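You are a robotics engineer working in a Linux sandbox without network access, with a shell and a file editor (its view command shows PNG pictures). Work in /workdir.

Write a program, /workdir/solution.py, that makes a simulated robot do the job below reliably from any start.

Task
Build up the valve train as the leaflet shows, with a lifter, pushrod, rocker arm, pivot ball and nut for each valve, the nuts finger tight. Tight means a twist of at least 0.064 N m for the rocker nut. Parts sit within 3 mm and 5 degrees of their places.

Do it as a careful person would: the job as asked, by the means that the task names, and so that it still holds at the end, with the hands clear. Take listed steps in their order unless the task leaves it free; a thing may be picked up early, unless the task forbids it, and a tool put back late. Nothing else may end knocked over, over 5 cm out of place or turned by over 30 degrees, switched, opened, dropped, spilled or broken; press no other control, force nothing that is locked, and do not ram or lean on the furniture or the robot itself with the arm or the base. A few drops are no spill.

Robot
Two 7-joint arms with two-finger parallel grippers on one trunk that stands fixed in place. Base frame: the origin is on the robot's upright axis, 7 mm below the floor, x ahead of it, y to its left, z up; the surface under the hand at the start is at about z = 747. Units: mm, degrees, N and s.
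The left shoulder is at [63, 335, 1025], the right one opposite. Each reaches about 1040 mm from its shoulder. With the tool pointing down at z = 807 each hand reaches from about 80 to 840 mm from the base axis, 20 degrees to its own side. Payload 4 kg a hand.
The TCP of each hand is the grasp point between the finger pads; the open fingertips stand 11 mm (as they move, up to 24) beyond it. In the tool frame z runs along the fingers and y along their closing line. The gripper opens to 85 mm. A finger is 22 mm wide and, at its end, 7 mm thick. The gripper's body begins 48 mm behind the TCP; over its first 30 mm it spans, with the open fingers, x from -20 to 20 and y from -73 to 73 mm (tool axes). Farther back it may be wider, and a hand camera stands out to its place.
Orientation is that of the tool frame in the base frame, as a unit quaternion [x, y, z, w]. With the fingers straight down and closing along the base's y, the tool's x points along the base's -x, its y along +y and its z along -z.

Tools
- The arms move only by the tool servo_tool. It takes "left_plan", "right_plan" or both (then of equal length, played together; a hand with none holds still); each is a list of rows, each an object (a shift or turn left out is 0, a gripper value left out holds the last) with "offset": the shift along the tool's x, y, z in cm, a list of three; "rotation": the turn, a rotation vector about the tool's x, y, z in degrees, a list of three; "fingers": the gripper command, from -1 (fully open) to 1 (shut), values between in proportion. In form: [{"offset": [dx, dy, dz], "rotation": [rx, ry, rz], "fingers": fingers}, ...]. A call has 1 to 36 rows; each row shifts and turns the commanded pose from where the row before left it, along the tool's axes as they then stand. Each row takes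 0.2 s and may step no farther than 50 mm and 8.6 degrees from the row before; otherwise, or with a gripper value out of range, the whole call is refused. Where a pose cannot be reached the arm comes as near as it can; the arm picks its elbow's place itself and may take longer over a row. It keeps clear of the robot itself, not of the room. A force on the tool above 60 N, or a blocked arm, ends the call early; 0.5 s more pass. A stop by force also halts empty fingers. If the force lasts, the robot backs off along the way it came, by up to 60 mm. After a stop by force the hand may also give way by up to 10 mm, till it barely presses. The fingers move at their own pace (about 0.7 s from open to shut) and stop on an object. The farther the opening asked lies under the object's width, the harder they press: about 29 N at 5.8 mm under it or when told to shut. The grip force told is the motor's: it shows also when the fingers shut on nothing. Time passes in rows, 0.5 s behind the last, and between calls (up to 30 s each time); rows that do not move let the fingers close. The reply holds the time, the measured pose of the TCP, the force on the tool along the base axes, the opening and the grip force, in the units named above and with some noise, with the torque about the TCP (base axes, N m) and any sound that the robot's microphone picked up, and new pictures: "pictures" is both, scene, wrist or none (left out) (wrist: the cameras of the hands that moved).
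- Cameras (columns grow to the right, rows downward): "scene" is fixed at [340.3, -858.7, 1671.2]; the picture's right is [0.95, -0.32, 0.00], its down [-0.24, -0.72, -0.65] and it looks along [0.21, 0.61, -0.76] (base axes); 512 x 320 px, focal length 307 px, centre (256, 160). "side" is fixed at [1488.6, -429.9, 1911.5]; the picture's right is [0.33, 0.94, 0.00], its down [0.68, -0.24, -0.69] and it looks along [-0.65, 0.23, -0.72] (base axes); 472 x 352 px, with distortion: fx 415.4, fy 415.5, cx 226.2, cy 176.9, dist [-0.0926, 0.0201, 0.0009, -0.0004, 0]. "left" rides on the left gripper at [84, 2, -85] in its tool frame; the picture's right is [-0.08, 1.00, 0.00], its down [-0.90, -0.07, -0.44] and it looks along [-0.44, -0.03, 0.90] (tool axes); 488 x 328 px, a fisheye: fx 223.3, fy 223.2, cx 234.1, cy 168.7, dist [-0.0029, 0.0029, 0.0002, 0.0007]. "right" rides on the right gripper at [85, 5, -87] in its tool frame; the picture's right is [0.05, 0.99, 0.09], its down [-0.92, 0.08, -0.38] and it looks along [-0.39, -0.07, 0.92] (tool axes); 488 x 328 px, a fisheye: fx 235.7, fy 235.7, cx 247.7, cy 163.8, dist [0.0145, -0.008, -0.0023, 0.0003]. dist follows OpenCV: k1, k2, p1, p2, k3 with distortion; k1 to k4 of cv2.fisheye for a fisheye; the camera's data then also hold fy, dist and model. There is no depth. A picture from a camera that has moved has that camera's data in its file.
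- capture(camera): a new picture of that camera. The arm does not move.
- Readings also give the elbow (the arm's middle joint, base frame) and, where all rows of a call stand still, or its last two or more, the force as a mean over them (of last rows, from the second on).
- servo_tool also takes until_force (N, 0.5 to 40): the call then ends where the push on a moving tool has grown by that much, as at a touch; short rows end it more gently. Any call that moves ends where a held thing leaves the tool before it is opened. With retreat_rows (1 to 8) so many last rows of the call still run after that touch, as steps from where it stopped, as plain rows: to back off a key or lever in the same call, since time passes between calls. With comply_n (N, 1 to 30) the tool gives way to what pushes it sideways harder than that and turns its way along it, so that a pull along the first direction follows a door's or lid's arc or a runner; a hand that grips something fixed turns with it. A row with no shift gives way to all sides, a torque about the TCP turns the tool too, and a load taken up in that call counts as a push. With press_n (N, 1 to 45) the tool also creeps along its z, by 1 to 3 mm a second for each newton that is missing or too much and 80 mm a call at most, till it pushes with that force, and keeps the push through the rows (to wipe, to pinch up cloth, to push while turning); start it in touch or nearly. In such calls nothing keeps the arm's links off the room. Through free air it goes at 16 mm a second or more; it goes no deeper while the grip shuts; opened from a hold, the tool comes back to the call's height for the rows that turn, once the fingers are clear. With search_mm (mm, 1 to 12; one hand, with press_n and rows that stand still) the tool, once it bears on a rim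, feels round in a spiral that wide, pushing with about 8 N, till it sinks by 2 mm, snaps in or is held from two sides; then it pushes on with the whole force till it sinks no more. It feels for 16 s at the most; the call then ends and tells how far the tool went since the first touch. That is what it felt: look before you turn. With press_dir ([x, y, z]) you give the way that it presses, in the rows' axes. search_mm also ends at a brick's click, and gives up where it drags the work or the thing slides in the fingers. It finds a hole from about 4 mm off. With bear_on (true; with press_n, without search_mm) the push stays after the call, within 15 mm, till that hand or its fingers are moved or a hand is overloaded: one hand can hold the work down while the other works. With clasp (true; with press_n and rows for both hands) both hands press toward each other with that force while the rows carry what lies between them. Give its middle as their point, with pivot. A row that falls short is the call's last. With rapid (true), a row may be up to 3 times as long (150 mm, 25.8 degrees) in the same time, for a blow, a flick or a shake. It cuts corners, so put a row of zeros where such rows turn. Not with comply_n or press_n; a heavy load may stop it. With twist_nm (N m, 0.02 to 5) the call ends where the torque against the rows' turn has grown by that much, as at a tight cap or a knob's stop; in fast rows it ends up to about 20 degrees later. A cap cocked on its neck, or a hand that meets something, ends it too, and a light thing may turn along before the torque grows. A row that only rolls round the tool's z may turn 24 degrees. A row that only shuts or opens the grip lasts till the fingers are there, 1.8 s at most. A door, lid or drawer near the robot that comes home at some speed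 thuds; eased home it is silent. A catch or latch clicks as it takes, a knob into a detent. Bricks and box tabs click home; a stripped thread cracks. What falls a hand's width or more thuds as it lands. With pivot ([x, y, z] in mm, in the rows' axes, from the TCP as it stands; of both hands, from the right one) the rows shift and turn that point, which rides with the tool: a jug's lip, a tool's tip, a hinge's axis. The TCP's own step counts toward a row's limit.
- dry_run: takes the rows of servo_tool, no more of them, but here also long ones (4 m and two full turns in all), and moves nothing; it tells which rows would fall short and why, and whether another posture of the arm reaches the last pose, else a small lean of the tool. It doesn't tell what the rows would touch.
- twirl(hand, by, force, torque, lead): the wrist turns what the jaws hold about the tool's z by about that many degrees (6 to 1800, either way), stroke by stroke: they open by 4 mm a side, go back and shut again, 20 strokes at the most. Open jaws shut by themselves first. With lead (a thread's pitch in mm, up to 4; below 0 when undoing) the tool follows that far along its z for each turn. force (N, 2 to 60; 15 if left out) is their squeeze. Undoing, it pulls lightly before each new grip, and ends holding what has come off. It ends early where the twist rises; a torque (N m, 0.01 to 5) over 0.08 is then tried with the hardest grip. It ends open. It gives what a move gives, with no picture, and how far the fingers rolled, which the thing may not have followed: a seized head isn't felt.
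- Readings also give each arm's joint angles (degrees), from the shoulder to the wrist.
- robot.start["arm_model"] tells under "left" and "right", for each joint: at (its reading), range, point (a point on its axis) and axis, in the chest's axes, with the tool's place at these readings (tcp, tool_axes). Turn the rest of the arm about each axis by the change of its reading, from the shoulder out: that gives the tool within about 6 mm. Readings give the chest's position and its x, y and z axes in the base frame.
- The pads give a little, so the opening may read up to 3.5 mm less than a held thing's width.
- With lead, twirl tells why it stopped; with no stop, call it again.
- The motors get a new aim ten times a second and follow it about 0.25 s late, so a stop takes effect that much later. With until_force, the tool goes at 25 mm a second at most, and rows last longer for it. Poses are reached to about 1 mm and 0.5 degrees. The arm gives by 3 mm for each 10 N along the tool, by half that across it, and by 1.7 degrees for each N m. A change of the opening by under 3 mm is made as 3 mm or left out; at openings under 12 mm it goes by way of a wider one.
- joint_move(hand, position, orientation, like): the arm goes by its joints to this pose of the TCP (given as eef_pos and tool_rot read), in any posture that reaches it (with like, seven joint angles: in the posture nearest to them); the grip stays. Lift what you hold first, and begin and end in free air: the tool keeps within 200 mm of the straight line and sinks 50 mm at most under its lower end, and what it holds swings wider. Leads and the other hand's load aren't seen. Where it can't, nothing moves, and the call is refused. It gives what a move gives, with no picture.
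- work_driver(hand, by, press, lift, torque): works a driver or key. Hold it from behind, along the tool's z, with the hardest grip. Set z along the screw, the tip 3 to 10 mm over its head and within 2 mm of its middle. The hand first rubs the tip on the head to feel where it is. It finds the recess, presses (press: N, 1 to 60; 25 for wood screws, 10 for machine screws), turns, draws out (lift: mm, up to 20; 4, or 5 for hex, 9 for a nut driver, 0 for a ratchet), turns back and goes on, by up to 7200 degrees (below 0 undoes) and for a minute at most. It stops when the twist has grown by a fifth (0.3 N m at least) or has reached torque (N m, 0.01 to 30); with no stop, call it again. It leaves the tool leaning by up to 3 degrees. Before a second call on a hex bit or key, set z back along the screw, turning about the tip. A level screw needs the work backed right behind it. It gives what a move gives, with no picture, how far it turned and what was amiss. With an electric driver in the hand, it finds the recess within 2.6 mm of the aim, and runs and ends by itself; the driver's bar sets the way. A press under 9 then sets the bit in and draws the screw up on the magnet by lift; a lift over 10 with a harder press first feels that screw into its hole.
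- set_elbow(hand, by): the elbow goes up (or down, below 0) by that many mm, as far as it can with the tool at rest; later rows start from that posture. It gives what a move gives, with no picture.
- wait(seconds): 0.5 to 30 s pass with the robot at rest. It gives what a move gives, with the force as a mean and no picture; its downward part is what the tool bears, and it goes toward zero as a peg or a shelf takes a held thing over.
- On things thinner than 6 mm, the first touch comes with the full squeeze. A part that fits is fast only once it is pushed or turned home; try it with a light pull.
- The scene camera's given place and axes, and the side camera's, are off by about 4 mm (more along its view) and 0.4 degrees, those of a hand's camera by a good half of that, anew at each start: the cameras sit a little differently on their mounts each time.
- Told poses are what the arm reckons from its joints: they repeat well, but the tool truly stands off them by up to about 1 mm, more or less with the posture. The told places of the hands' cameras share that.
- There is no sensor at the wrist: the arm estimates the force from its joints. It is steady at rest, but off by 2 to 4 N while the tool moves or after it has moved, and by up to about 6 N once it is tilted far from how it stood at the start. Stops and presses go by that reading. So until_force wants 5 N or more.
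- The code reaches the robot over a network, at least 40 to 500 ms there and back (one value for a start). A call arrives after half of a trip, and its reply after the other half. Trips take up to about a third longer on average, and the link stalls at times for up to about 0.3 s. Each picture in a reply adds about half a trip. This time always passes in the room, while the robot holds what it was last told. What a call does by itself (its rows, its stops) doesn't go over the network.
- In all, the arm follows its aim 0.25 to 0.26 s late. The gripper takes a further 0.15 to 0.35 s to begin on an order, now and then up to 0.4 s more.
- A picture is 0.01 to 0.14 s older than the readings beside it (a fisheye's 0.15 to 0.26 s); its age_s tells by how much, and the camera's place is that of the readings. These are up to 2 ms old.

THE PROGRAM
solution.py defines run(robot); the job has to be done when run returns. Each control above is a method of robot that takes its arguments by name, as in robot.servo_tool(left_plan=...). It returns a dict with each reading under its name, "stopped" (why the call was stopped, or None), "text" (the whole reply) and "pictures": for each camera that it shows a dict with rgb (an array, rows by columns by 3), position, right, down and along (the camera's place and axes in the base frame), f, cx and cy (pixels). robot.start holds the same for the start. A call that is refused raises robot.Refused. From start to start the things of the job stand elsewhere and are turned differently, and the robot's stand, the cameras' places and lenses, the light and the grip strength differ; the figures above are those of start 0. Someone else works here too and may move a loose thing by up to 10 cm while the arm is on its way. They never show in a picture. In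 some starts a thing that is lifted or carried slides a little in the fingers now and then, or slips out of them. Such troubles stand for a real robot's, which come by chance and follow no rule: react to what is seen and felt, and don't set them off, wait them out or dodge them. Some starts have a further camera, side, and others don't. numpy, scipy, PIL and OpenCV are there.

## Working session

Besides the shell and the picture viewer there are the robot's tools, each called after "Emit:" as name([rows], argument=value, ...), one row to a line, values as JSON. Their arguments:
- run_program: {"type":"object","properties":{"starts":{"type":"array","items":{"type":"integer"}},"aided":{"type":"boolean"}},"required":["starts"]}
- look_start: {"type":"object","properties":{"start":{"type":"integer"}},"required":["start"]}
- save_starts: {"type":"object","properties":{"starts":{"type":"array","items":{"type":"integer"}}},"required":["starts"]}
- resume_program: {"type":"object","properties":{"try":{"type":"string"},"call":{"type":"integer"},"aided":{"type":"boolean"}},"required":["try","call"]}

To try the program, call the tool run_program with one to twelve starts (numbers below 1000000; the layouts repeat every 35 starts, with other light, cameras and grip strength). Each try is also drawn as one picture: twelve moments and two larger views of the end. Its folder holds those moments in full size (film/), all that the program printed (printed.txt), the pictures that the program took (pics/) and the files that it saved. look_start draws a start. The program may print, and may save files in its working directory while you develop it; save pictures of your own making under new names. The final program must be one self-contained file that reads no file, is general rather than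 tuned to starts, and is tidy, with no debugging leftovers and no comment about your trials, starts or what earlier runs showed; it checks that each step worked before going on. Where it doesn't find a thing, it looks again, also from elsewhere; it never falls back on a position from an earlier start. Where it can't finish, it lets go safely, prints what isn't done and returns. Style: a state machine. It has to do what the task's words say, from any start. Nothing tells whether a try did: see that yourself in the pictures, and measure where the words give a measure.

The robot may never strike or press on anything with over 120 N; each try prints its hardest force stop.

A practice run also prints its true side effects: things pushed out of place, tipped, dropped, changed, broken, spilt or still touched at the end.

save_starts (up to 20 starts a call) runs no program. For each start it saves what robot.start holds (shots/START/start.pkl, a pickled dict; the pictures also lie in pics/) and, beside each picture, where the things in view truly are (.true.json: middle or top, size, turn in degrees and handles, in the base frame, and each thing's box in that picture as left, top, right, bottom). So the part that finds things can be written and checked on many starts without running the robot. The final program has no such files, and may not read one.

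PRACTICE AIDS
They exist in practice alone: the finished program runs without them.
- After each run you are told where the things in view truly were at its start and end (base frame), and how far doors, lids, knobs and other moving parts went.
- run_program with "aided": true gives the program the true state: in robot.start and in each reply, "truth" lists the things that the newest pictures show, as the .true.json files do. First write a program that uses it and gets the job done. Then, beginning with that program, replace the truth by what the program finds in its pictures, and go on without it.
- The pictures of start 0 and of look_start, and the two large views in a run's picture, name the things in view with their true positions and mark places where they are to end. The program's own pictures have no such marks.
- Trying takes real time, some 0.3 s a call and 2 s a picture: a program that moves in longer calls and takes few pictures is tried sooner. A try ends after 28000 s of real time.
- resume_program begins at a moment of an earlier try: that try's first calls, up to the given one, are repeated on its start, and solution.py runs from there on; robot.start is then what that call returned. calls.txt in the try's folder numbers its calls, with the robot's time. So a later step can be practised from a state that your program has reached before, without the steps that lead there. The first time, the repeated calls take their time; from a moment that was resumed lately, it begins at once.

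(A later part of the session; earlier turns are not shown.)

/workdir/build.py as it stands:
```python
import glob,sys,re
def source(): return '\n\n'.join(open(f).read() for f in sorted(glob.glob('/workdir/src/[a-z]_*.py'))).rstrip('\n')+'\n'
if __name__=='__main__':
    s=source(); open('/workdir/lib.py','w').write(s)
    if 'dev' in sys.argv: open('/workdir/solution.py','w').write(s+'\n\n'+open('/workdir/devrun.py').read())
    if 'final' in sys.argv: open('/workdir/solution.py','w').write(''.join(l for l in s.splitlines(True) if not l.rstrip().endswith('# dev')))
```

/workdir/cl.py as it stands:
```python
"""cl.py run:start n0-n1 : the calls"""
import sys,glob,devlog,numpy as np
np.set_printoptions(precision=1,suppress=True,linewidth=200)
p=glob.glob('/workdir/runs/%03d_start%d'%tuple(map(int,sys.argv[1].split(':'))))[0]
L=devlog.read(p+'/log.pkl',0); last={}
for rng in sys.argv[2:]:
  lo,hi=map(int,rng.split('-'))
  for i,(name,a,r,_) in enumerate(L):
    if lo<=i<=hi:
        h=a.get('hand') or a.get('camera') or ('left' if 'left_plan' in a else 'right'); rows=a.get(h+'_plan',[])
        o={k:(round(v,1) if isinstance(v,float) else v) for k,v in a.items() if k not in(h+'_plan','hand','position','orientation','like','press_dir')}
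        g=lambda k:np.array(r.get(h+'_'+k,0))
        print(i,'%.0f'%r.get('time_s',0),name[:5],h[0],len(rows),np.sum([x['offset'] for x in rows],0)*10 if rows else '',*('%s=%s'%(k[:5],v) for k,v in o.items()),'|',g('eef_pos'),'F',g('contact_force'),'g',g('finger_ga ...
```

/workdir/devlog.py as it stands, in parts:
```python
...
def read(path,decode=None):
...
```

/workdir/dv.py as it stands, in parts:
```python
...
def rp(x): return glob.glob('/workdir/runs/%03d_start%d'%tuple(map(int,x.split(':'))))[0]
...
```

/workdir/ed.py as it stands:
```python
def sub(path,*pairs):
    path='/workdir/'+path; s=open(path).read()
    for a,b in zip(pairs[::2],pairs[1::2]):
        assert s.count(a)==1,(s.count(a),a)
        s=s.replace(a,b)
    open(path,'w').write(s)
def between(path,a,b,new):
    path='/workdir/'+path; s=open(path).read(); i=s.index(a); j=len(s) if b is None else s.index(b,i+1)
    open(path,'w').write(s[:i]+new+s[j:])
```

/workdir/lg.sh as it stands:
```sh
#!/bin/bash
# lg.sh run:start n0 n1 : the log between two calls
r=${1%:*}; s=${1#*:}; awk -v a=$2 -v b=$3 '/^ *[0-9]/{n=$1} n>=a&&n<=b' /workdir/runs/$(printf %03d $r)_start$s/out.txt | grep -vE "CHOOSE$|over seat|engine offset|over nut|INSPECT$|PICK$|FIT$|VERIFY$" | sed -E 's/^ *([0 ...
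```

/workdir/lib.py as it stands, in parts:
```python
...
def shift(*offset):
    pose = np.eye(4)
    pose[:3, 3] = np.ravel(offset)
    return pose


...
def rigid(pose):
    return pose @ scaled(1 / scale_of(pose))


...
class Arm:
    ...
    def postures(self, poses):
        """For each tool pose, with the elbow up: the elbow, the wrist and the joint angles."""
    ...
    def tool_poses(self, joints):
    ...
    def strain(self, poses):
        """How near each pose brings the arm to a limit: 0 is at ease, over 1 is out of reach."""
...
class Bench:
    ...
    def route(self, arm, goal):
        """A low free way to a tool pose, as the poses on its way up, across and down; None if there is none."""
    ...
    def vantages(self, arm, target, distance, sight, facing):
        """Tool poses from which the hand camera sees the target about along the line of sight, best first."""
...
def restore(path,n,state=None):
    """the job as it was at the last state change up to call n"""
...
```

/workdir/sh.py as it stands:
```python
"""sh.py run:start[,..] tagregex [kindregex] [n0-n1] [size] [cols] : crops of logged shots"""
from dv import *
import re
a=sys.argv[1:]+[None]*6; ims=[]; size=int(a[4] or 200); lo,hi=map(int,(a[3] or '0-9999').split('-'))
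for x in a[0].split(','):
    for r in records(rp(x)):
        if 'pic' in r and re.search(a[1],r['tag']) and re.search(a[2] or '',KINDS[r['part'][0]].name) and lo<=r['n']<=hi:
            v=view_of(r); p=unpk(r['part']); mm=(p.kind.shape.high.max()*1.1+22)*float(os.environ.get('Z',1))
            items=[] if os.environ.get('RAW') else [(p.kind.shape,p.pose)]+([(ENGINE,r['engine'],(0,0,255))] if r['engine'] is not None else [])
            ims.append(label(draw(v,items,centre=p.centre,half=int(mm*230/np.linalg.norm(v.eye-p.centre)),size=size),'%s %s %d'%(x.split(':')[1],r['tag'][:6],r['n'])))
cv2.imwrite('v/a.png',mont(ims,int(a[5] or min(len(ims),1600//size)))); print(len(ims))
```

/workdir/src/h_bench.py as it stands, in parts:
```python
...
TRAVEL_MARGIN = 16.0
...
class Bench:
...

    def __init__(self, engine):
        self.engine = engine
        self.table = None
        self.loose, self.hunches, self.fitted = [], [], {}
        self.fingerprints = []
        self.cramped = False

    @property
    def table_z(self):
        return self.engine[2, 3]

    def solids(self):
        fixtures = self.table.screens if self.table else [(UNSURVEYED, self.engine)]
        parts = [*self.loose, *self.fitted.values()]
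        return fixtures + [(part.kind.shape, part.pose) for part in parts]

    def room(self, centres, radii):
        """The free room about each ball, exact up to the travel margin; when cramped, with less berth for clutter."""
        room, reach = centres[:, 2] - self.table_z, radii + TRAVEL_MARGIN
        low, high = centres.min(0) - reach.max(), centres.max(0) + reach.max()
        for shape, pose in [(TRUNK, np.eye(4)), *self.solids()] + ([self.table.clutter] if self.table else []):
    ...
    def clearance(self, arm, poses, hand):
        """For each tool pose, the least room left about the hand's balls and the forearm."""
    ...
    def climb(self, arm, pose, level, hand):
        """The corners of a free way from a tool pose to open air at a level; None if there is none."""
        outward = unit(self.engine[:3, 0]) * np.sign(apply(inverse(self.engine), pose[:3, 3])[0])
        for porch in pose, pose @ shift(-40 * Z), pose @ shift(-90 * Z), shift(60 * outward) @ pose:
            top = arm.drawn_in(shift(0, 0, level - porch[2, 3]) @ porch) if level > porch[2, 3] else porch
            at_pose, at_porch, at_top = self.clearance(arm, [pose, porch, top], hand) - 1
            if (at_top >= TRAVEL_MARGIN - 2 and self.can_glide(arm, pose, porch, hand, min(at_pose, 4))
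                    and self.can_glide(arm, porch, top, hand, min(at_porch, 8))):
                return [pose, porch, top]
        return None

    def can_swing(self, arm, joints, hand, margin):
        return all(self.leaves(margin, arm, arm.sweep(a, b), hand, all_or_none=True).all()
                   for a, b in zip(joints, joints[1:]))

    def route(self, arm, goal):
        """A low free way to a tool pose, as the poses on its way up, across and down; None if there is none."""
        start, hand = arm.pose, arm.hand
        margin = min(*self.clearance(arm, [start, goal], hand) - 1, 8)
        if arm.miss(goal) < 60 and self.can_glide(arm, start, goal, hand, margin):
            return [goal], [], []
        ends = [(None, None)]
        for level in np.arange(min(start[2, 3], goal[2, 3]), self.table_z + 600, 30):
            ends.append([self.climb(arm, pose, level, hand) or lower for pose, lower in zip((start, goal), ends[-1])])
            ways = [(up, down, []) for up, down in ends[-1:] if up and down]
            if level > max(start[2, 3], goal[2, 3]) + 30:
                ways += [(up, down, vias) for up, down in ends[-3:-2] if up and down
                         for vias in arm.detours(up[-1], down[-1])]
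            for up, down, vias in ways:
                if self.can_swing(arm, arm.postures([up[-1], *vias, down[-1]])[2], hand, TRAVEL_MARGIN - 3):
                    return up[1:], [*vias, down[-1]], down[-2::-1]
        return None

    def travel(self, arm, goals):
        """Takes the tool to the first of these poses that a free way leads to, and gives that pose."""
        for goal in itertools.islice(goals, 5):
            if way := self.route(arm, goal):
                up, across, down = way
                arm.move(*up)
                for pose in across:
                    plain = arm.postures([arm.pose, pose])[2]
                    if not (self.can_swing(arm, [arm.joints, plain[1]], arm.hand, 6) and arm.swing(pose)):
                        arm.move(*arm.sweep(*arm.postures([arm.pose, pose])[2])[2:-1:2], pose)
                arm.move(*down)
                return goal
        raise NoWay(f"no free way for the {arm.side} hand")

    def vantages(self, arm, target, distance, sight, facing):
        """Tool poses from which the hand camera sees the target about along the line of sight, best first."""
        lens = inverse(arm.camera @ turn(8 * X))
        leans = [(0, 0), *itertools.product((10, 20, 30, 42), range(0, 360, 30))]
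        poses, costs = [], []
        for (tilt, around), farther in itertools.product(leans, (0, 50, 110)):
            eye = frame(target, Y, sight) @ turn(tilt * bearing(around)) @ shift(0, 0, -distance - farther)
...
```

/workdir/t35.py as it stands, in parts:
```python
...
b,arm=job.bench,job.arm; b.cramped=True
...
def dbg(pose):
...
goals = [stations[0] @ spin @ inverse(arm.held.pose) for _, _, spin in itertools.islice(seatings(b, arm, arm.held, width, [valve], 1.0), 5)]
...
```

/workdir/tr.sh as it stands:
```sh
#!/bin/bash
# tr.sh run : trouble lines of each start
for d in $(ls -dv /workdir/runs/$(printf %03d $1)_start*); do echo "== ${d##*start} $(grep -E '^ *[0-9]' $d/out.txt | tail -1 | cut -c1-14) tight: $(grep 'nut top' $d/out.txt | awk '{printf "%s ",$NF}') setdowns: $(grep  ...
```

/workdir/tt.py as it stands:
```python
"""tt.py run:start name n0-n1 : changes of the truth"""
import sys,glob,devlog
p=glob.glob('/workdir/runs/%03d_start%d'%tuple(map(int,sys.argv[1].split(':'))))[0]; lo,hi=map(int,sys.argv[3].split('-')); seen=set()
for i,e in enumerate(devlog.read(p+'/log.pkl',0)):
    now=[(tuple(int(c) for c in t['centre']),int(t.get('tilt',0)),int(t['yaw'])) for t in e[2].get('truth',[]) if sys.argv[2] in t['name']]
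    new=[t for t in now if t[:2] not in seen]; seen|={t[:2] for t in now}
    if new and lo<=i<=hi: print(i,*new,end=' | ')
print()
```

```bash
cd /workdir && python - <<'EOF'
from ed import *
sub('src/h_bench.py','''                    return up[1:], [*vias, down[-1]], down[-2::-1]
        return None
''','''                    return up[1:], [*vias, down[-1]], down[-2::-1]
        up, down = ends[-1]
        if self.cramped and up and down and (across := self.wander(arm, up[-1], down[-1], hand)):
            return up[1:], across, down[-2::-1]
        return None

    def wander(self, arm, start, goal, hand):
        """The poses of a winding way by the joints, grown at random from both its ends; None if none is found."""
        random, trees = np.random.default_rng(0), [[[joints]] for joints in arm.postures([start, goal])[2]]
        for tree in trees * 250:
            pose = arm.tool_poses(random.normal(tree[random.integers(len(tree))][-1:], (12, 12, 0, 18, 18, 18, 35)))
            if arm.strain(pose)[0] > 0.95 or self.clearance(arm, pose, hand)[0] < TRAVEL_MARGIN:
                continue
            joints, ways = arm.postures(pose)[2][0], []
            for branches in trees:
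                nearest = min(branches, key=lambda branch: np.linalg.norm(branch[-1] - joints))
                if self.can_swing(arm, [nearest[-1], joints], hand, TRAVEL_MARGIN - 5):
                    ways.append([*nearest, joints])
                    branches.append(ways[-1])
            if len(ways) == 2:
                return list(arm.tool_poses(np.array(ways[0][1:] + ways[1][-2::-1])))
        return None
''')
EOF
python t35.py 22:34 589 | tail -2;python t35.py 22:34 593 | tail -2
```

```text
[ 475.09  -18.21 1018.68] 0.461087703704834 None
[ 475.78  -14.58 1018.68] 0.4707322120666504 None
[ 475.09  -18.21 1018.68] 0.34616708755493164 None
[ 475.78  -14.58 1018.68] 0.35489654541015625 None
```

```bash
cd /workdir && cat >> t35.py <<'EOF'
w0=b.wander
def w(arm,s,g,hand):
    print('wander',s[:3,3],g[:3,3],arm.strain([s,g]),arm.postures([s,g])[2],b.clearance(arm,[s,g],hand)); return w0(arm,s,g,hand)
b.wander=w
c0=b.can_swing
def cs(*a):
    r=c0(*a); 
    if a[-1]==11: print(int(r),end='')
    return r
b.can_swing=cs
b.route(arm,goals[0]); dbg(goals[0])
EOF
python t35.py 22:34 589 | tail -8
```

```text
899 | [-4. -4. -4.] 11 -3 -3 | [-4.  2. 13.] 11 -3 3 | [-4. 11. 15.] 10 -3 12 | [-4. -5. 15.] 01 -4 -4
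959 | [-4. -4. 14.] 10 -3 -3 | [-4.  2. 15.] 10 -3 3 | [-4. 11. 15.] 10 -3 12 | [-4. -5. 15.] 00 -4 -4
1019 | [-4. -4. 15.] 10 -3 -6 | [-4.  2. 15.] 10 -3 2 | [-4. 11. 15.] 10 -3 12 | [-4. -5. 15.] 00 -4 -4
1079 | [-4. -4. 15.] 10 -3 -17 | [-4.  2. 15.] 10 -3 -5 | [-4. 11. 15.] 10 -3 12 | [-4. -5. 15.] 00 -4 -4
[ 475.09  -18.21 1018.68] 0.447420597076416 None
[ 475.78  -14.58 1018.68] 0.4440178871154785 None
1019 | [3. 3. 3.] 11 4 4 | [ 3. 15. 15.] 11 4 16 | [ 3. 15. 15.] 11 4 16 | [ 3. 15. 15.] 11 4 16
1079 | [ 3.  3. 15.] 11 4 4 | [ 3. 15. 15.] 11 4 16 | [ 3. 15. 15.] 11 4 16 | [ 3. 15. 15.] 11 4 16
```

```bash
cd /workdir && python - <<'EOF'
from ed import *
sub('src/h_bench.py','''at_top >= TRAVEL_MARGIN - 2 and''','''at_top > self.berth and''',
'''hand, TRAVEL_MARGIN - 3):''','''hand, self.berth):''',
'''hand, TRAVEL_MARGIN - 5):''','''hand, self.berth):''',
'''    def solids(self):''','''    @property
    def berth(self):
        """The room that a swing of the arm has to leave."""
        return TRAVEL_MARGIN - (7 if self.cramped else 3)

    def solids(self):''')
EOF
sed -i 's/a\[-1\]==11/0/' t35.py; python t35.py 22:34 589 | tail -7 | cut -c1-400; cat >> t35.py <<'EOF'
for g in goals[:3]:
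    t=time.time(); r=w0(arm,shift(30*Z)@pose@shift(-90*Z),shift(50*Z)@g,hand); print(time.time()-t,r and [p[:3,3].round() for p in r])
EOF
python t35.py 22:34 589 | tail -3 | cut -c1-400
```

```text
959 | [-4. -4. 14.] 10 -3 -3 | [-4.  2. 15.] 10 -3 3 | [-4. 11. 15.] 10 -3 12 | [-4. -5. 15.] 00 -4 -4
1019 | [-4. -4. 15.] 10 -3 -6 | [-4.  2. 15.] 10 -3 2 | [-4. 11. 15.] 10 -3 12 | [-4. -5. 15.] 00 -4 -4
1079 | [-4. -4. 15.] 10 -3 -17 | [-4.  2. 15.] 10 -3 -5 | [-4. 11. 15.] 10 -3 12 | [-4. -5. 15.] 00 -4 -4
[ 475.09  -18.21 1018.68] 0.29076409339904785 [[array([ 596., -138.,  816.]), array([ 596., -138.,  899.])], [array([ 609., -134., 1020.]), array([ 447.,  -30., 1157.]), array([ 458.,  -17., 1055.])], [array([ 458.,  -17., 1055.]), array([ 475.,  -18., 1019.])]]
[ 475.78  -14.58 1018.68] 0.27588343620300293 [[array([ 596., -138.,  816.]), array([ 596., -138.,  899.])], [array([ 609., -134., 1020.]), array([ 449.,  -23., 1158.]), array([ 460.,   -9., 1055.])], [array([ 460.,   -9., 1055.]), array([ 476.,  -15., 1019.])]]
1019 | [3. 3. 3.] 11 4 4 | [ 3. 15. 15.] 11 4 16 | [ 3. 15. 15.] 11 4 16 | [ 3. 15. 15.] 11 4 16
1079 | [ 3.  3. 15.] 11 4 4 | [ 3. 15. 15.] 11 4 16 | [ 3. 15. 15.] 11 4 16 | [ 3. 15. 15.] 11 4 16
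0.0641629695892334 [array([ 649.,  -86., 1360.]), array([ 593.,  -44., 1066.]), array([ 475.,  -18., 1069.])]
0.05059623718261719 [array([ 652.,  -85., 1361.]), array([ 601.,  -40., 1062.]), array([ 476.,  -15., 1069.])]
0.06447339057922363 [array([ 648.,  -97., 1350.]), array([ 590.,  -55., 1068.]), array([ 475.,  -22., 1069.])]
```

```bash
cd /workdir && echo '{"lifter":[4,2],"pushrod":[3,1],"rocker arm":[4,2],"pivot ball":[4,2],"nut":[3],"seed":1}' > inject.json && python build.py dev
```

```text
(no output)
```

Emit:
run_program(starts=[0,2,3,5,9,10], aided=true)

```text
start 0: the program ran to its end; ended at 4725 s after 1767 calls; force stops 0; side effects: vt rocker2 was dropped, not set down; vt rocker3 was dropped, not set down; vt lifter0 was dropped, not set down; vt lifter3 was dropped, not set down; picture: runs/023_start0/film.png
truly, at the start (base frame, mm): hydraulic lifter middle [613.0, 186.0, 782.0], turned -143.0 degrees; pushrod middle [677.0, 194.0, 827.0], turned -115.0 degrees; pressed rocker arm middle [465.0, -449.0, 757.0], turned -131.0 degrees; pivot ball middle [438.0, -351.0, 753.0], turned 163.0 degrees; hydraulic lifter middle [486.0, -66.0, 772.0], turned -49.0 degrees; pushrod middle [656.0, 149.0, 827.0], turned -115.0 degrees; pressed rocker arm middle [425.0, -227.0, 756.0], turned -39.0 degrees; pivot ball middle [481.0, -587.0, 753.0], turned -159.0 degrees; hydraulic lifter middle [680.0, 291.0, 772.0], turned 44.0 degrees; pushrod middle [635.0, 104.0, 827.0], turned -115.0 degrees; pressed rocker arm middle [622.0, -608.0, 756.0], turned -109.0 degrees; pivot ball middle [705.0, -620.0, 753.0], turned 98.0 degrees; hydraulic lifter middle [546.0, 312.0, 772.0], turned -84.0 degrees; pushrod middle [614.0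, 59.0, 827.0], turned -115.0 degrees; pressed rocker arm middle [835.0, -436.0, 756.0], turned -11.0 degrees; pivot ball middle [805.0, -181.0, 753.0], turned -176.0 degrees
truly, at the end (base frame, mm): hydraulic lifter middle [562.0, -244.0, 800.0], turned 125.0 degrees; pushrod middle [575.0, -134.0, 885.0], turned -128.0 degrees; pressed rocker arm middle [626.0, -190.0, 953.0], turned -87.0 degrees; pivot ball middle [622.0, -242.0, 952.0], turned -80.0 degrees; hydraulic lifter middle [558.0, -135.0, 800.0], turned -5.0 degrees; pushrod middle [580.0, -244.0, 885.0], turned 8.0 degrees; pressed rocker arm middle [621.0, -81.0, 953.0], turned -88.0 degrees; pivot ball middle [615.0, -81.0, 953.0], turned -127.0 degrees; hydraulic lifter middle [560.0, -192.0, 800.0], turned 13.0 degrees; pushrod middle [573.0, -83.0, 885.0], turned 151.0 degrees; pressed rocker arm middle [627.0, -241.0, 953.0], turned -87.0 degrees; pivot ball middle [618.0, -133.0, 953.0], turned 115.0 degrees; hydraulic lifter middle [555.0, -83.0, 800.0], turned 148.0 degrees; pushrod middle [578.0, -192.0, 885.0], turned -133.0 degrees; pressed rocker arm middle [623.0, -132.0, 953.0], turned -87.0 degrees; pivot ball middle [620.0, -190.0, 953.0], turned 147.0 degrees

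start 2: the program ran to its end; ended at 4883 s after 1823 calls; force stops 0; side effects: none; picture: runs/023_start2/film.png
truly, at the start (base frame, mm): hydraulic lifter middle [467.0, 201.0, 764.0], turned -45.0 degrees; pushrod middle [568.0, 254.0, 806.0], turned -101.0 degrees; pressed rocker arm middle [627.0, 37.0, 747.0], turned -86.0 degrees; pivot ball middle [616.0, -234.0, 739.0], turned -58.0 degrees; hydraulic lifter middle [387.0, 320.0, 755.0], turned -12.0 degrees; pushrod middle [559.0, 208.0, 806.0], turned -101.0 degrees; pressed rocker arm middle [632.0, -547.0, 740.0], turned -176.0 degrees; pivot ball middle [538.0, -323.0, 746.0], turned -133.0 degrees; hydraulic lifter middle [634.0, 195.0, 755.0], turned -101.0 degrees; pushrod middle [550.0, 161.0, 806.0], turned -101.0 degrees; pressed rocker arm middle [737.0, -93.0, 740.0], turned -168.0 degrees; pivot ball middle [845.0, -345.0, 736.0], turned -40.0 degrees; hydraulic lifter middle [426.0, -26.0, 755.0], turned -48.0 degrees; pushrod middle [541.0, 115.0, 806.0], turned -101.0 degrees; pressed rocker arm middle [675.0, -409.0, 749.0], turned 1.0 degrees; pivot ball middle [804.0, -448.0, 736.0], turned -138.0 degrees
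truly, at the end (base frame, mm): hydraulic lifter middle [545.0, -115.0, 781.0], turned -23.0 degrees; pushrod middle [558.0, -11.0, 861.0], turned 93.0 degrees; pressed rocker arm middle [602.0, -9.0, 926.0], turned -88.0 degrees; pivot ball middle [598.0, -58.0, 926.0], turned -35.0 degrees; hydraulic lifter middle [541.0, -12.0, 781.0], turned -169.0 degrees; pushrod middle [564.0, -164.0, 861.0], turned -24.0 degrees; pressed rocker arm middle [609.0, -161.0, 926.0], turned -88.0 degrees; pivot ball middle [601.0, -113.0, 925.0], turned 144.0 degrees; hydraulic lifter middle [547.0, -164.0, 781.0], turned 31.0 degrees; pushrod middle [560.0, -60.0, 861.0], turned 90.0 degrees; pressed rocker arm middle [595.0, -59.0, 926.0], turned 91.0 degrees; pivot ball middle [597.0, -9.0, 925.0], turned -70.0 degrees; hydraulic lifter middle [543.0, -61.0, 781.0], turned 170.0 degrees; pushrod middle [562.0, -115.0, 861.0], turned -89.0 degrees; pressed rocker arm middle [607.0, -112.0, 926.0], turned -87.0 degrees; pivot ball middle [603.0, -161.0, 925.0], turned -160.0 degrees
solution.py:1133: RuntimeWarning: Mean of empty slice.
  return edges, finish, shown.mean(1) ** 3 * (330 / np.linalg.norm(eye)) ** 2 * 330 * length.mean() / view.focal[0]
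  ret = um.true_divide(
  ret = ret.dtype.type(ret / rcount)

start 3: the program ran to its end; ended at 4667 s after 1714 calls; force stops 0; side effects: none; picture: runs/023_start3/film.png
truly, at the start (base frame, mm): hydraulic lifter middle [372.0, 99.0, 765.0], turned -160.0 degrees; pushrod middle [448.0, 205.0, 807.0], turned -73.0 degrees; pressed rocker arm middle [707.0, -284.0, 740.0], turned 84.0 degrees; pivot ball middle [332.0, -218.0, 737.0], turned -116.0 degrees; hydraulic lifter middle [467.0, -26.0, 763.0], turned -175.0 degrees; pushrod middle [462.0, 160.0, 807.0], turned -73.0 degrees; pressed rocker arm middle [381.0, -276.0, 740.0], turned -22.0 degrees; pivot ball middle [362.0, -156.0, 737.0], turned -58.0 degrees; hydraulic lifter middle [376.0, -39.0, 755.0], turned -36.0 degrees; pushrod middle [476.0, 115.0, 807.0], turned -73.0 degrees; pressed rocker arm middle [420.0, -169.0, 743.0], turned 13.0 degrees; pivot ball middle [477.0, -524.0, 746.0], turned -147.0 degrees; hydraulic lifter middle [675.0, -49.0, 755.0], turned 39.0 degrees; pushrod middle [489.0, 71.0, 807.0], turned -73.0 degrees; pressed rocker arm middle [333.0, -447.0, 746.0], turned 108.0 degrees; rocker nut middle [609.0, -563.0, 739.0], turned 124.0 degrees
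truly, at the end (base frame, mm): hydraulic lifter middle [480.0, -75.0, 782.0], turned 63.0 degrees; pushrod middle [497.0, -77.0, 862.0], turned -102.0 degrees; pressed rocker arm middle [536.0, -130.0, 926.0], turned -96.0 degrees; pivot ball middle [520.0, -232.0, 925.0], turned -71.0 degrees; hydraulic lifter middle [469.0, -178.0, 782.0], turned -93.0 degrees; pushrod middle [481.0, -228.0, 862.0], turned -58.0 degrees; pressed rocker arm middle [530.0, -184.0, 926.0], turned -96.0 degrees; pivot ball middle [531.0, -129.0, 925.0], turned -120.0 degrees; hydraulic lifter middle [465.0, -226.0, 782.0], turned 165.0 degrees; pushrod middle [492.0, -126.0, 861.0], turned 174.0 degrees; pressed rocker arm middle [542.0, -82.0, 926.0], turned -96.0 degrees; pivot ball middle [536.0, -81.0, 925.0], turned -68.0 degrees; hydraulic lifter middle [475.0, -124.0, 782.0], turned -40.0 degrees; pushrod middle [486.0, -180.0, 861.0], turned -96.0 degrees; pressed rocker arm middle [526.0, -233.0, 926.0], turned -96.0 degrees; pivot ball middle [525.0, -183.0, 925.0], turned 167.0 degrees

start 5: the program ran to its end; ended at 5053 s after 2229 calls; force stops 1, the hardest at 84 N; side effects: none; picture: runs/023_start5/film.png
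truly, at the start (base frame, mm): hydraulic lifter middle [586.0, 396.0, 757.0], turned 63.0 degrees; pushrod middle [547.0, 300.0, 815.0], turned -82.0 degrees; pressed rocker arm middle [498.0, -403.0, 750.0], turned -61.0 degrees; pivot ball middle [680.0, -410.0, 736.0], turned 164.0 degrees; hydraulic lifter middle [669.0, 205.0, 757.0], turned 31.0 degrees; pushrod middle [554.0, 247.0, 815.0], turned -82.0 degrees; pressed rocker arm middle [571.0, -415.0, 750.0], turned 167.0 degrees; pivot ball middle [492.0, -214.0, 745.0], turned 179.0 degrees; hydraulic lifter middle [397.0, -24.0, 757.0], turned 29.0 degrees; pushrod middle [562.0, 194.0, 815.0], turned -82.0 degrees; pressed rocker arm middle [549.0, -574.0, 740.0], turned -136.0 degrees; pivot ball middle [399.0, -306.0, 747.0], turned -175.0 degrees; hydraulic lifter middle [398.0, 125.0, 757.0], turned -14.0 degrees; pushrod middle [570.0, 141.0, 815.0], turned -82.0 degrees; pressed rocker arm middle [414.0, -131.0, 740.0], turned -1.0 degrees; pivot ball middle [382.0, -358.0, 747.0], turned 128.0 degrees
truly, at the end (base frame, mm): hydraulic lifter middle [467.0, -156.0, 787.0], turned -37.0 degrees; pushrod middle [492.0, -39.0, 878.0], turned 87.0 degrees; pressed rocker arm middle [537.0, -158.0, 951.0], turned -92.0 degrees; hydraulic lifter middle [472.0, -38.0, 787.0], turned -36.0 degrees; pushrod middle [487.0, -157.0, 878.0], turned 112.0 degrees; pressed rocker arm middle [546.0, 14.0, 951.0], turned -86.0 degrees; pivot ball middle [553.0, 13.0, 961.0], turned 145.0 degrees; hydraulic lifter middle [474.0, 17.0, 787.0], turned 38.0 degrees; pushrod middle [494.0, 16.0, 878.0], turned -78.0 degrees; pressed rocker arm middle [541.0, -102.0, 951.0], turned -92.0 degrees; pivot ball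 middle [532.0, -158.0, 950.0], turned -108.0 degrees; hydraulic lifter middle [470.0, -100.0, 787.0], turned 124.0 degrees; pushrod middle [489.0, -101.0, 878.0], turned 163.0 degrees; pressed rocker arm middle [543.0, -41.0, 951.0], turned -92.0 degrees; pivot ball middle [536.0, -41.0, 950.0], turned 61.0 degrees; rocker nut middle [536.0, -321.0, 749.0], turned 33.0 degrees

start 9: the program ran to its end; ended at 2469 s after 957 calls; force stops 0; side effects: none; picture: runs/023_start9/film.png
truly, at the start (base frame, mm): hydraulic lifter middle [544.0, 417.0, 768.0], turned -90.0 degrees; pushrod middle [467.0, 357.0, 826.0], turned -90.0 degrees; pressed rocker arm middle [339.0, -133.0, 752.0], turned -48.0 degrees; pivot ball middle [461.0, -126.0, 757.0], turned 135.0 degrees; hydraulic lifter middle [362.0, 209.0, 779.0], turned -81.0 degrees; pushrod middle [467.0, 305.0, 826.0], turned -90.0 degrees; pressed rocker arm middle [344.0, 56.0, 755.0], turned 23.0 degrees; pivot ball middle [627.0, -219.0, 748.0], turned 33.0 degrees; hydraulic lifter middle [260.0, 254.0, 768.0], turned -92.0 degrees; pushrod middle [467.0, 253.0, 826.0], turned -90.0 degrees; pressed rocker arm middle [527.0, -141.0, 760.0], turned -82.0 degrees; pivot ball middle [327.0, -63.0, 748.0], turned 18.0 degrees; hydraulic lifter middle [553.0, 300.0, 768.0], turned -113.0 degrees; pushrod middle [466.0, 201.0, 826.0], turned -90.0 degrees; pressed rocker arm middle [383.0, -223.0, 762.0], turned -109.0 degrees; pivot ball middle [240.0, -144.0, 748.0], turned 83.0 degrees
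truly, at the end (base frame, mm): hydraulic lifter middle [401.0, 98.0, 798.0], turned 95.0 degrees; pushrod middle [416.0, -70.0, 886.0], turned 85.0 degrees; pressed rocker arm middle [339.0, -133.0, 752.0], turned -48.0 degrees; pivot ball middle [461.0, -126.0, 757.0], turned 135.0 degrees; hydraulic lifter middle [428.0, 148.0, 773.0], turned 180.0 degrees; pushrod middle [498.0, 298.0, 757.0], turned -56.0 degrees; pressed rocker arm middle [344.0, 56.0, 755.0], turned 23.0 degrees; pivot ball middle [627.0, -219.0, 748.0], turned 33.0 degrees; hydraulic lifter middle [398.0, -16.0, 798.0], turned 145.0 degrees; pushrod middle [417.0, -16.0, 886.0], turned 81.0 degrees; pressed rocker arm middle [527.0, -141.0, 760.0], turned -82.0 degrees; pivot ball middle [327.0, -63.0, 748.0], turned 18.0 degrees; hydraulic lifter middle [397.0, -70.0, 798.0], turned 168.0 degrees; pushrod middle [570.0, 232.0, 746.0], turned 180.0 degrees; pressed rocker arm middle [383.0, -223.0, 762.0], turned -109.0 degrees; pivot ball middle [240.0, -144.0, 748.0], turned 83.0 degrees
solution.py:1133: RuntimeWarning: Mean of empty slice.
  return edges, finish, shown.mean(1) ** 3 * (330 / np.linalg.norm(eye)) ** 2 * 330 * length.mean() / view.focal[0]
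  ret = um.true_divide(
  ret = ret.dtype.type(ret / rcount)

start 10: the program ran to its end; ended at 2081 s after 906 calls; force stops 0; side effects: none; picture: runs/023_start10/film.png
truly, at the start (base frame, mm): hydraulic lifter middle [502.0, 454.0, 756.0], turned 89.0 degrees; pushrod middle [550.0, 333.0, 807.0], turned -74.0 degrees; pressed rocker arm middle [411.0, -421.0, 740.0], turned 104.0 degrees; pivot ball middle [742.0, -240.0, 737.0], turned 14.0 degrees; hydraulic lifter middle [674.0, 148.0, 756.0], turned -113.0 degrees; pushrod middle [563.0, 288.0, 807.0], turned -74.0 degrees; pressed rocker arm middle [424.0, -21.0, 740.0], turned 70.0 degrees; pivot ball middle [536.0, -444.0, 737.0], turned -129.0 degrees; hydraulic lifter middle [657.0, 377.0, 756.0], turned 140.0 degrees; pushrod middle [576.0, 243.0, 807.0], turned -74.0 degrees; pressed rocker arm middle [651.0, -464.0, 740.0], turned 151.0 degrees; hydraulic lifter middle [681.0, 260.0, 756.0], turned 122.0 degrees; pushrod middle [589.0, 198.0, 807.0], turned -74.0 degrees; pressed rocker arm middle [674.0, -307.0, 750.0], turned -108.0 degrees; pivot ball middle [608.0, -351.0, 747.0], turned -4.0 degrees; rocker nut middle [483.0, -433.0, 740.0], turned -128.0 degrees
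truly, at the end (base frame, mm): hydraulic lifter middle [524.0, -75.0, 782.0], turned 79.0 degrees; pushrod middle [540.0, -26.0, 862.0], turned 86.0 degrees; pressed rocker arm middle [411.0, -421.0, 740.0], turned 104.0 degrees; pivot ball middle [742.0, -240.0, 737.0], turned 14.0 degrees; hydraulic lifter middle [519.0, 77.0, 782.0], turned 12.0 degrees; pushrod middle [604.0, 226.0, 745.0], turned -95.0 degrees; pressed rocker arm middle [424.0, -21.0, 740.0], turned 70.0 degrees; pivot ball middle [536.0, -444.0, 737.0], turned -129.0 degrees; hydraulic lifter middle [523.0, -27.0, 782.0], turned 75.0 degrees; pushrod middle [541.0, -75.0, 862.0], turned -87.0 degrees; pressed rocker arm middle [651.0, -464.0, 740.0], turned 151.0 degrees; pivot ball middle [633.0, -174.0, 747.0], turned 74.0 degrees; hydraulic lifter middle [706.0, 200.0, 742.0], turned 167.0 degrees; pushrod middle [389.0, 86.0, 736.0], turned 150.0 degrees; pressed rocker arm middle [674.0, -307.0, 750.0], turned -108.0 degrees; pivot ball middle [608.0, -351.0, 747.0], turned -4.0 degrees
solution.py:1133: RuntimeWarning: Mean of empty slice.
  return edges, finish, shown.mean(1) ** 3 * (330 / np.linalg.norm(eye)) ** 2 * 330 * length.mean() / view.focal[0]
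  ret = um.true_divide(
  ret = ret.dtype.type(ret / rcount)
```

```bash
cd /workdir; python ok.py 23 | cut -c1-330; ./tr.sh 23 90 | grep -v "injected drop" | awk '{k=$0; sub(/^ *[0-9]+ /,"",k); if(k==p){printf " %s",$1}else{printf "\n%s",$0}; p=k}'
```

```text
0 worst 1.9 OK slips
2 worst 1.6 ['rocker arm2 @1823 off 9.6 tilt 4'] slips
3 worst 2.0 OK slips 281:[  84 -483  162]
5 worst 2.0 ['pivot ball3 @2229 off 18.3 tilt 57'] slips
9 worst 1.2 ['lifter2 unseen', 'pushrod2 @943 off 7.1 tilt 12', 'pushrod3 unseen', 'rocker arm0 unseen', 'rocker arm1 unseen', 'rocker arm2 unseen', 'rocker arm3 unseen', 'pivot ball0 unseen', 'pivot ball1 unseen', 'pivot ball2 unseen', 'pivot ball3 unseen'] slips 509:[-79  69  82]
10 worst 1.0 ['lifter2 unseen', 'pushrod2 @891 off 7.1 tilt 11', 'pushrod3 unseen', 'rocker arm0 unseen', 'rocker arm1 unseen', 'rocker arm2 unseen', 'rocker arm3 unseen', 'pivot ball0 unseen', 'pivot ball1 unseen', 'pivot ball2 unseen', 'pivot ball3 unseen'] slips

== 0 1764 4717 404  tight: 0.3 0.4 0.3 0.3  setdowns: 3
== 2 1820 4876 474  tight: -0.5 -0.3 -0.4 -0.7  setdowns: 3
   1058 INSPECT: no way to take the rocker arm
== 3 1711 4660 375  tight: -0.9 -0.9 -1.0 -1.0  setdowns: 3
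   279 FIT: the right hand fell short: stopped (right hand): the held thing left the tool; the co
   1065 PICK: the right hand fell short: stopped in row 5 (right hand): the arm was blocked (hand 
== 5 2226 5041 571  tight:  setdowns: 3
   247 PICK: the right hand fell short: None
   788 PICK: the fingers met something above the rocker arm
   1204 PICK: the right hand fell short: stopped in row 6 (right hand): the force on the tool pass
   1230 VERIFY: the pivot ball does not show in its place
   1236 REGRIP: the fingers stand 10 mm apart on a part 21 mm wide
   1348 VERIFY: the pivot ball does not show in its place 1368 1388 1409
   2035 PICK: the pivot ball is no longer where it was
   ND  1 x pivot ball not put on 4 x nut not put on
== 9  955 2460 277  tight:  setdowns: 3
   195 INSPECT: no way to take the lifter 354
   501 VERIFY: the lifter does not show in its place
   508 REGRIP: the left hand fell short: stopped in row 7 (left hand): the held thing left the to
   715 FIT: the pushrod's foot missed the lifter's cup 730 746 762 811 827 843 859 910 926 942
   ND  2 x pushrod not put on 4 x rocker arm not put on 4 x pivot ball not put on 4 x nut not put on
== 10  903 2070 176  tight:  setdowns: 4
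   534 FIT: the pushrod's foot missed the lifter's cup 550 566 582 662 678 694 710 759 775 791 807 857 874 890
   ND  2 x pushrod not put on 4 x rocker arm not put on 4 x pivot ball not put on 4 x nut not put on
```

```bash
cd /workdir && ./lg.sh 23:10 50 380 110 | grep -E "INJECT|RECOUNT|seated|cup|plan|SET_DOWN" | cut -c1-75 | tail -32; python sh.py 23:10 "seated" lifter 310-350 200 7
```

```text
149 seated 0.36 [-0.2 0.6 -0.1] [-0.3 -0. -0. ]
152 seated -0.06 [-0.1 -0.2 -0.2] [ 0.1 -0. -0. ]
154 seated -0.06 [-0.1 -0.1 -0.1] [ 0. -0. -0.]
155 seated -0.07 [-0. -0.1 -0.1] [ 0. -0. -0.]
157 seated -0.07 [ 0.1 -0. 0.1] [-0. 0.1 0. ]
160 seated -0.09 [-0.2 -0.3 -0. ] [ 0. -0. -0.1]
161 seated 0.07 [-0.7 -0.6 -0.5] [ 0.3 -0.3 0. ]
164 seated -0.07 [-0.1 0.3 -0. ] [-0.1 -0. 0. ]
167 seated -0.10 [ 0.1 -0. 0. ] [0. 0. 0.]
168 seated -0.07 [-0. 0.1 -0. ] [-0.1 -0. -0. ]
171 seated -0.06 [-0.1 0.3 0. ] [-0.1 -0. 0. ]
174 seated -0.10 [-0. -0.3 0. ] [ 0.1 -0. 0. ]
190 cup 1.27
190 plan l c24 p-20 r-0 w20 o15 v0
217 seated 0.97 [-0.1 -0.7 -0.2] [ 0.3 -0.1 -0.1]
227 cup 1.97
227 plan l c1 p-5 r0 w20 o15 v1
247 seated 0.98 [-0.2 0. -0.1] [-0. -0.1 -0.1]
255 cup 1.89
255 plan l c3 p-5 r-0 w20 o15 v2
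268 INJECT drop lifter [680.6 165.9 912.9]
327 RECOUNT
328 seated 0.56 [-0.1 0.2 -0.1] [-0.1 -0. -0. ]
329 seated 0.65 [ 0.4 -0.2 -0. ] [0.1 0.1 0.1]
330 seated 0.74 [ 0.2 -0.7 -0.1] [0.3 0.1 0. ]
331 seated 0.31 [ 0.3 -0.6 -0.1] [0.2 0.1 0. ]
334 seated -0.04 [-0. 0.3 0.1] [-0.1 0. -0. ]
337 seated -0.06 [-0.1 -0. -0.1] [ 0. -0.1 -0. ]
346 cup 1.75
346 plan l c2 p-15 r0 w20 o15 v3
369 seated 1.09 [-0.6 -0.3 -0.4] [ 0. -0.3 -0. ]
378 plan l c2 p-5 r0 w7 o15 v1
6
```

View /workdir/v/a.png

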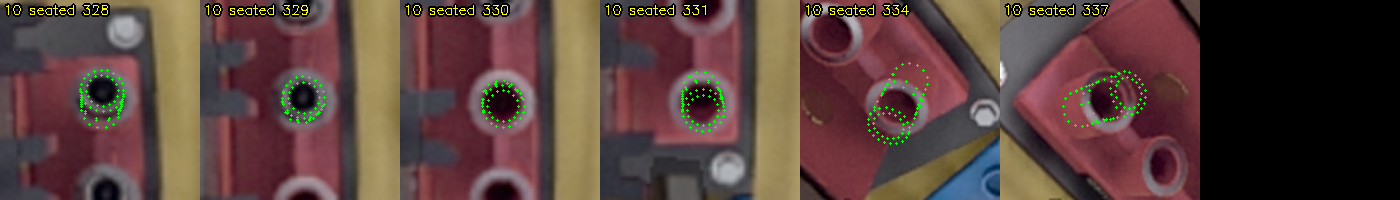

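```bash
cd /workdir && ./lg.sh 23:9 50 600 130 | grep -E "INJECT|cup|plan|SET_DOWN|inspect|in hand|lowered|search|hover|gap|:" | cut -c1-105 | head -60; python tt.py 23:9 lifter 470-512 | cut -c1-900
```

```text
62 inspect lifter [544.2 417.4 768.4] 1.22 [(([-0.3, -0.5, 0. ]), 1.57)]
62 cup 2.25
62 plan l c2 p-15 r0 w22 o15 v0
66 hover [ 0.1 0.3 -0. ] 1.57
71 gap 22.1 of 22.2 [0.4 0.8 0.5]
75 INJECT drop lifter [543.5 314.2 977.3]
PICK: injected drop
186 inspect lifter [637.2 338.5 753.6] 0.83 [(([-2.2, -0.2, 1.7]), 1.05)]
195 cup 1.39
INSPECT: no way to take the lifter
202 inspect lifter [553.1 300.1 768.4] 1.32 [(([-0.1, -0.2, -0. ]), 1.52)]
202 cup 2.54
202 plan l c2 p-15 r0 w22 o15 v0
206 hover [ 0.3 0.3 -0. ] 1.57
211 gap 22.1 of 22.2 [0.3 1.2 0.2]
218 in hand [-0.6 0. ] 0.0 0.83
220 lowered [-0.1 -0.3 -0.5] [ 1. 1.3 -0.2]
229 inspect lifter [260.3 253.9 768.4] 1.34 [(([-0.1, -0.2, -0. ]), 1.58)]
229 cup 2.32
229 plan l c3 p-20 r0 w22 o15 v1
233 hover [ 0.1 0.3 -0. ] 1.43
237 gap 22.1 of 22.2 [0.8 0.6 1.4]
243 in hand [-0. 0.] 0.0 0.90
245 lowered [ 0.3 0.2 -1.2] [ 0.3 -0.5 0.2]
255 inspect lifter [361.9 208.8 778.7] 1.29 [(([-0.3, -0.1, 0. ]), 1.37)]
255 cup 2.35
255 plan l c2 p-15 r-0 w22 o15 v2
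259 hover [-0.3 0. -0. ] 1.28
263 gap 22.1 of 22.2 [1.7 0.9 1. ]
267 INJECT drop lifter [385.8 160.9 891.9]
PICK: injected drop
347 inspect lifter [637.2 338.8 753.6] 0.65 [(([ 0. , -1.3, -0. ]), 1.02)]
354 cup 1.29
INSPECT: no way to take the lifter
359 inspect lifter [637.2 337.4 753.6] 0.55 [(([0.3, 0.3, 0. ]), 1.02)]
366 cup 1.00
366 plan l c51 p+21 r10 w0 o0 vNone push [ -2. -70. 0.]
371 hover [ 0.8 0.6 -0. ] 0.96
383 inspect lifter [635.7 267.7 753.6] 1.02 [(([ 8.4, 2.7, -0. ]), 1.05)]
390 cup 1.08
390 plan l c24 p+21 r-1 w0 o0 vNone push [ -1. -35. 0.]
395 hover [-0.2 0.2 0. ] 1.23
407 inspect lifter [643.2 235.5 753.6] 1.05 [(([3.2, 2.5, 0. ]), 1.14)]
414 cup 0.95
414 plan l c61 p+28 r15 w0 o0 vNone push [ -2. -70. 0.]
419 hover [ 0.2 1. -0. ] 1.17
431 inspect lifter [644.7 168. 753.6] 1.14 [(([11.6, 13. , 0. ]), 1.07)]
441 cup -0.87
441 plan l c109 p-21 r20 w0 o0 vNone push [ -3. -120. 0.]
450 hover [ 0.4 0.6 -0. ] 0.77
465 inspect lifter [653.4 61. 753.6] 1.07 [(([ 8.8, 12.8, -0. ]), 1.08)]
473 cup -0.86
473 plan l c108 p+25 r-15 w22 o6 v3
478 hover [ 0.6 0.1 -0. ] 1.02
486 gap 22.1 of 22.2 [-0.5 1. 3.5]
494 in hand [1.8 0.9] 2.5 0.86
497 lowered [-0.6 -0.2 22.9] [ 0.1 -0.3 -1.8]
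498 searched [ 1. -0.4 -7.8] [-4.6 3. 9. ] 
VERIFY: the lifter does not show in its place
508 gap 26.9 of 22.2 [-5.3 -2.3 6.5]
487 ((663, 73, 762), 90, -153) | 488 ((663, 74, 973), 90, -153) | 489 ((626, 86, 1254), 108, -134) | 490 ((450, 78, 1058), 62, 154) | 491 ((400, 99, 1092), 25, 99) | 492 ((400, 98, 965), 0, 99) | 493 ((401, 99, 840), 0, 98) | 495 ((401, 98, 842), 2, 98) | 496 ((401, 98, 829), 2, 98) | 498 ((401, 98, 798), 1, 96) | 499 ((401, 99, 798), 0, 95) | 511 ((402, 97, 824), 3, 97) | 512 ((402, 98, 838), 2, 94) | 
```

```bash
cd /workdir && python cl.py 23:9 496-508 | cut -c1-150; cat > t40.py <<'EOF'
from dv import *
job,st,L=restore(rp('23:9'),501)
b,arm=job.bench,job.arm
pose,hand=arm.pose,arm.hand
print(st,pose[:3],arm.strain(pose),arm.joints,b.clearance(arm,pose,hand))
exec(open('t35.py').read().split('pose,hand=arm.pose,arm.hand\n')[1].split('dbg(pose)\nvalve')[0])
dbg(pose)
p=job.target
for c in (False,True):
  b.cramped=c
  for g in itertools.islice(b.vantages(arm,p.centre,200,rigid(b.engine)[:3,:3]@(0.6,.3,-1),0*X),2):
    t=time.time(); w=b.route(arm,g); print(g[:3,3],time.time()-t, w and [[p[:3,3].round() for p in x] for x in w])
EOF
python t40.py
```

```text
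496 1321 servo l 24 [34.1  0.1 11.3] until=5.0 | [383.   88.6 854.4] F [-0.5  0.5  0.2] g 22.1 stopped in row 11 (left hand): the force on the to
497 1323 servo l 16 [22.  -0.5  7.4] until=5.0 | [383.   88.3 854.1] F [ 0.1 -0.3 -1.8] g 22.1 stopped in row 3 (left hand): the force on the too
498 1343 servo l 3 [0 0 0] press=7 searc=3 | [384.6  88.1 823.4] F [-4.6  3.   9. ] g 22.1 
499 1346 servo l 2 [0 0 0] | [384.5  88.1 823.4] F [ 0.  -0.5 -0.4] g 32.3 
500 1347 servo l 4 [ -0.   0. -30.] | [360.9  71.5 828.5] F [1.6 2.1 0. ] g 32.3 
501 1348 servo l 2 [0 0 0] pictu=wrist | [361.1  71.8 828.2] F [ 1.7  2.1 -0.1] g 32.3 
502 1353 servo l 2 [0 0 0] | [361.1  71.8 828.2] F [ 1.7  2.1 -0.1] g 32.3 
503 1354 servo l 2 [ -3.6  -0.  -16.2] | [348.4  64.2 837.2] F [ 0.9  0.5 -1.3] g 32.3 
504 1355 servo l 2 [-0.1  0.   9. ] | [356.   68.8 834.3] F [-1.5 -0.6 -0.6] g 32.3 
505 1358 servo l 7 [ 0.2  0.1 30.7] until=8 | [381.7  83.7 824.8] F [-1.5  0.  -0.9] g 32.3 
506 1359 servo l 3 [ 3.4 -0.   6.4] | [383.4  84.  823.2] F [-5.  -2.9  7.2] g 32.3 
507 1360 servo l 3 [-0.  0. -0.] | [383.5  83.8 823. ] F [-4.8 -2.3  6.4] g 32.3 
508 1362 servo l 2 [0 0 0] | [383.2  83.8 823.1] F [-5.3 -2.3  6.5] g 26.9 
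State.REGRIP [[ -0.25  -0.51   0.82 361.1 ]
 [ -0.14   0.86   0.49  71.8 ]
 [ -0.96   0.01  -0.29 828.2 ]] [0.] [-82.4  61.1  -1.5 110.9  64.7  77.8   7.4] [7.16]
828 | [6. 6. 6.] 11 7 7 | [  6. -22. -22.] 11 -21 -21 | [  6. -52. -52.] 11 -51 -51 | [  6. -39. -39.] 11 -38 -38
888 | [ 6.  6. -4.] 11 7 -3 | [  6. -22. -30.] 11 -21 -29 | [  6. -52. -59.] 11 -51 -58 | [  6. -39. -52.] 11 -38 -51
948 | [ 6.  6. -4.] 11 7 -4 | [  6. -22. -29.] 11 -21 -30 | [  6. -52. -61.] 11 -51 -60 | [  6. -39. -52.] 11 -38 -51
1008 | [ 6.  6. -4.] 11 7 -4 | [  6. -22. -28.] 11 -21 -30 | [  6. -52. -61.] 11 -51 -60 | [  6. -39. -52.] 11 -38 -51
1068 | [ 6.  6. -2.] 11 7 -4 | [  6. -22. -30.] 11 -21 -30 | [  6. -52. -59.] 11 -51 -60 | [  6. -39. -50.] 11 -38 -51
1128 | [ 6.  6. -4.] 11 7 -4 | [  6. -22. -27.] 11 -21 -30 | [  6. -52. -60.] 11 -51 -60 | [  6. -39. -52.] 11 -38 -51
[360.19 120.82 899.14] 0.25061631202697754 None
[374.13 112.37 905.2 ] 0.28963398933410645 None
[360.19 120.82 899.14] 0.2462606430053711 None
[374.13 112.37 905.2 ] 0.2845766544342041 None
```

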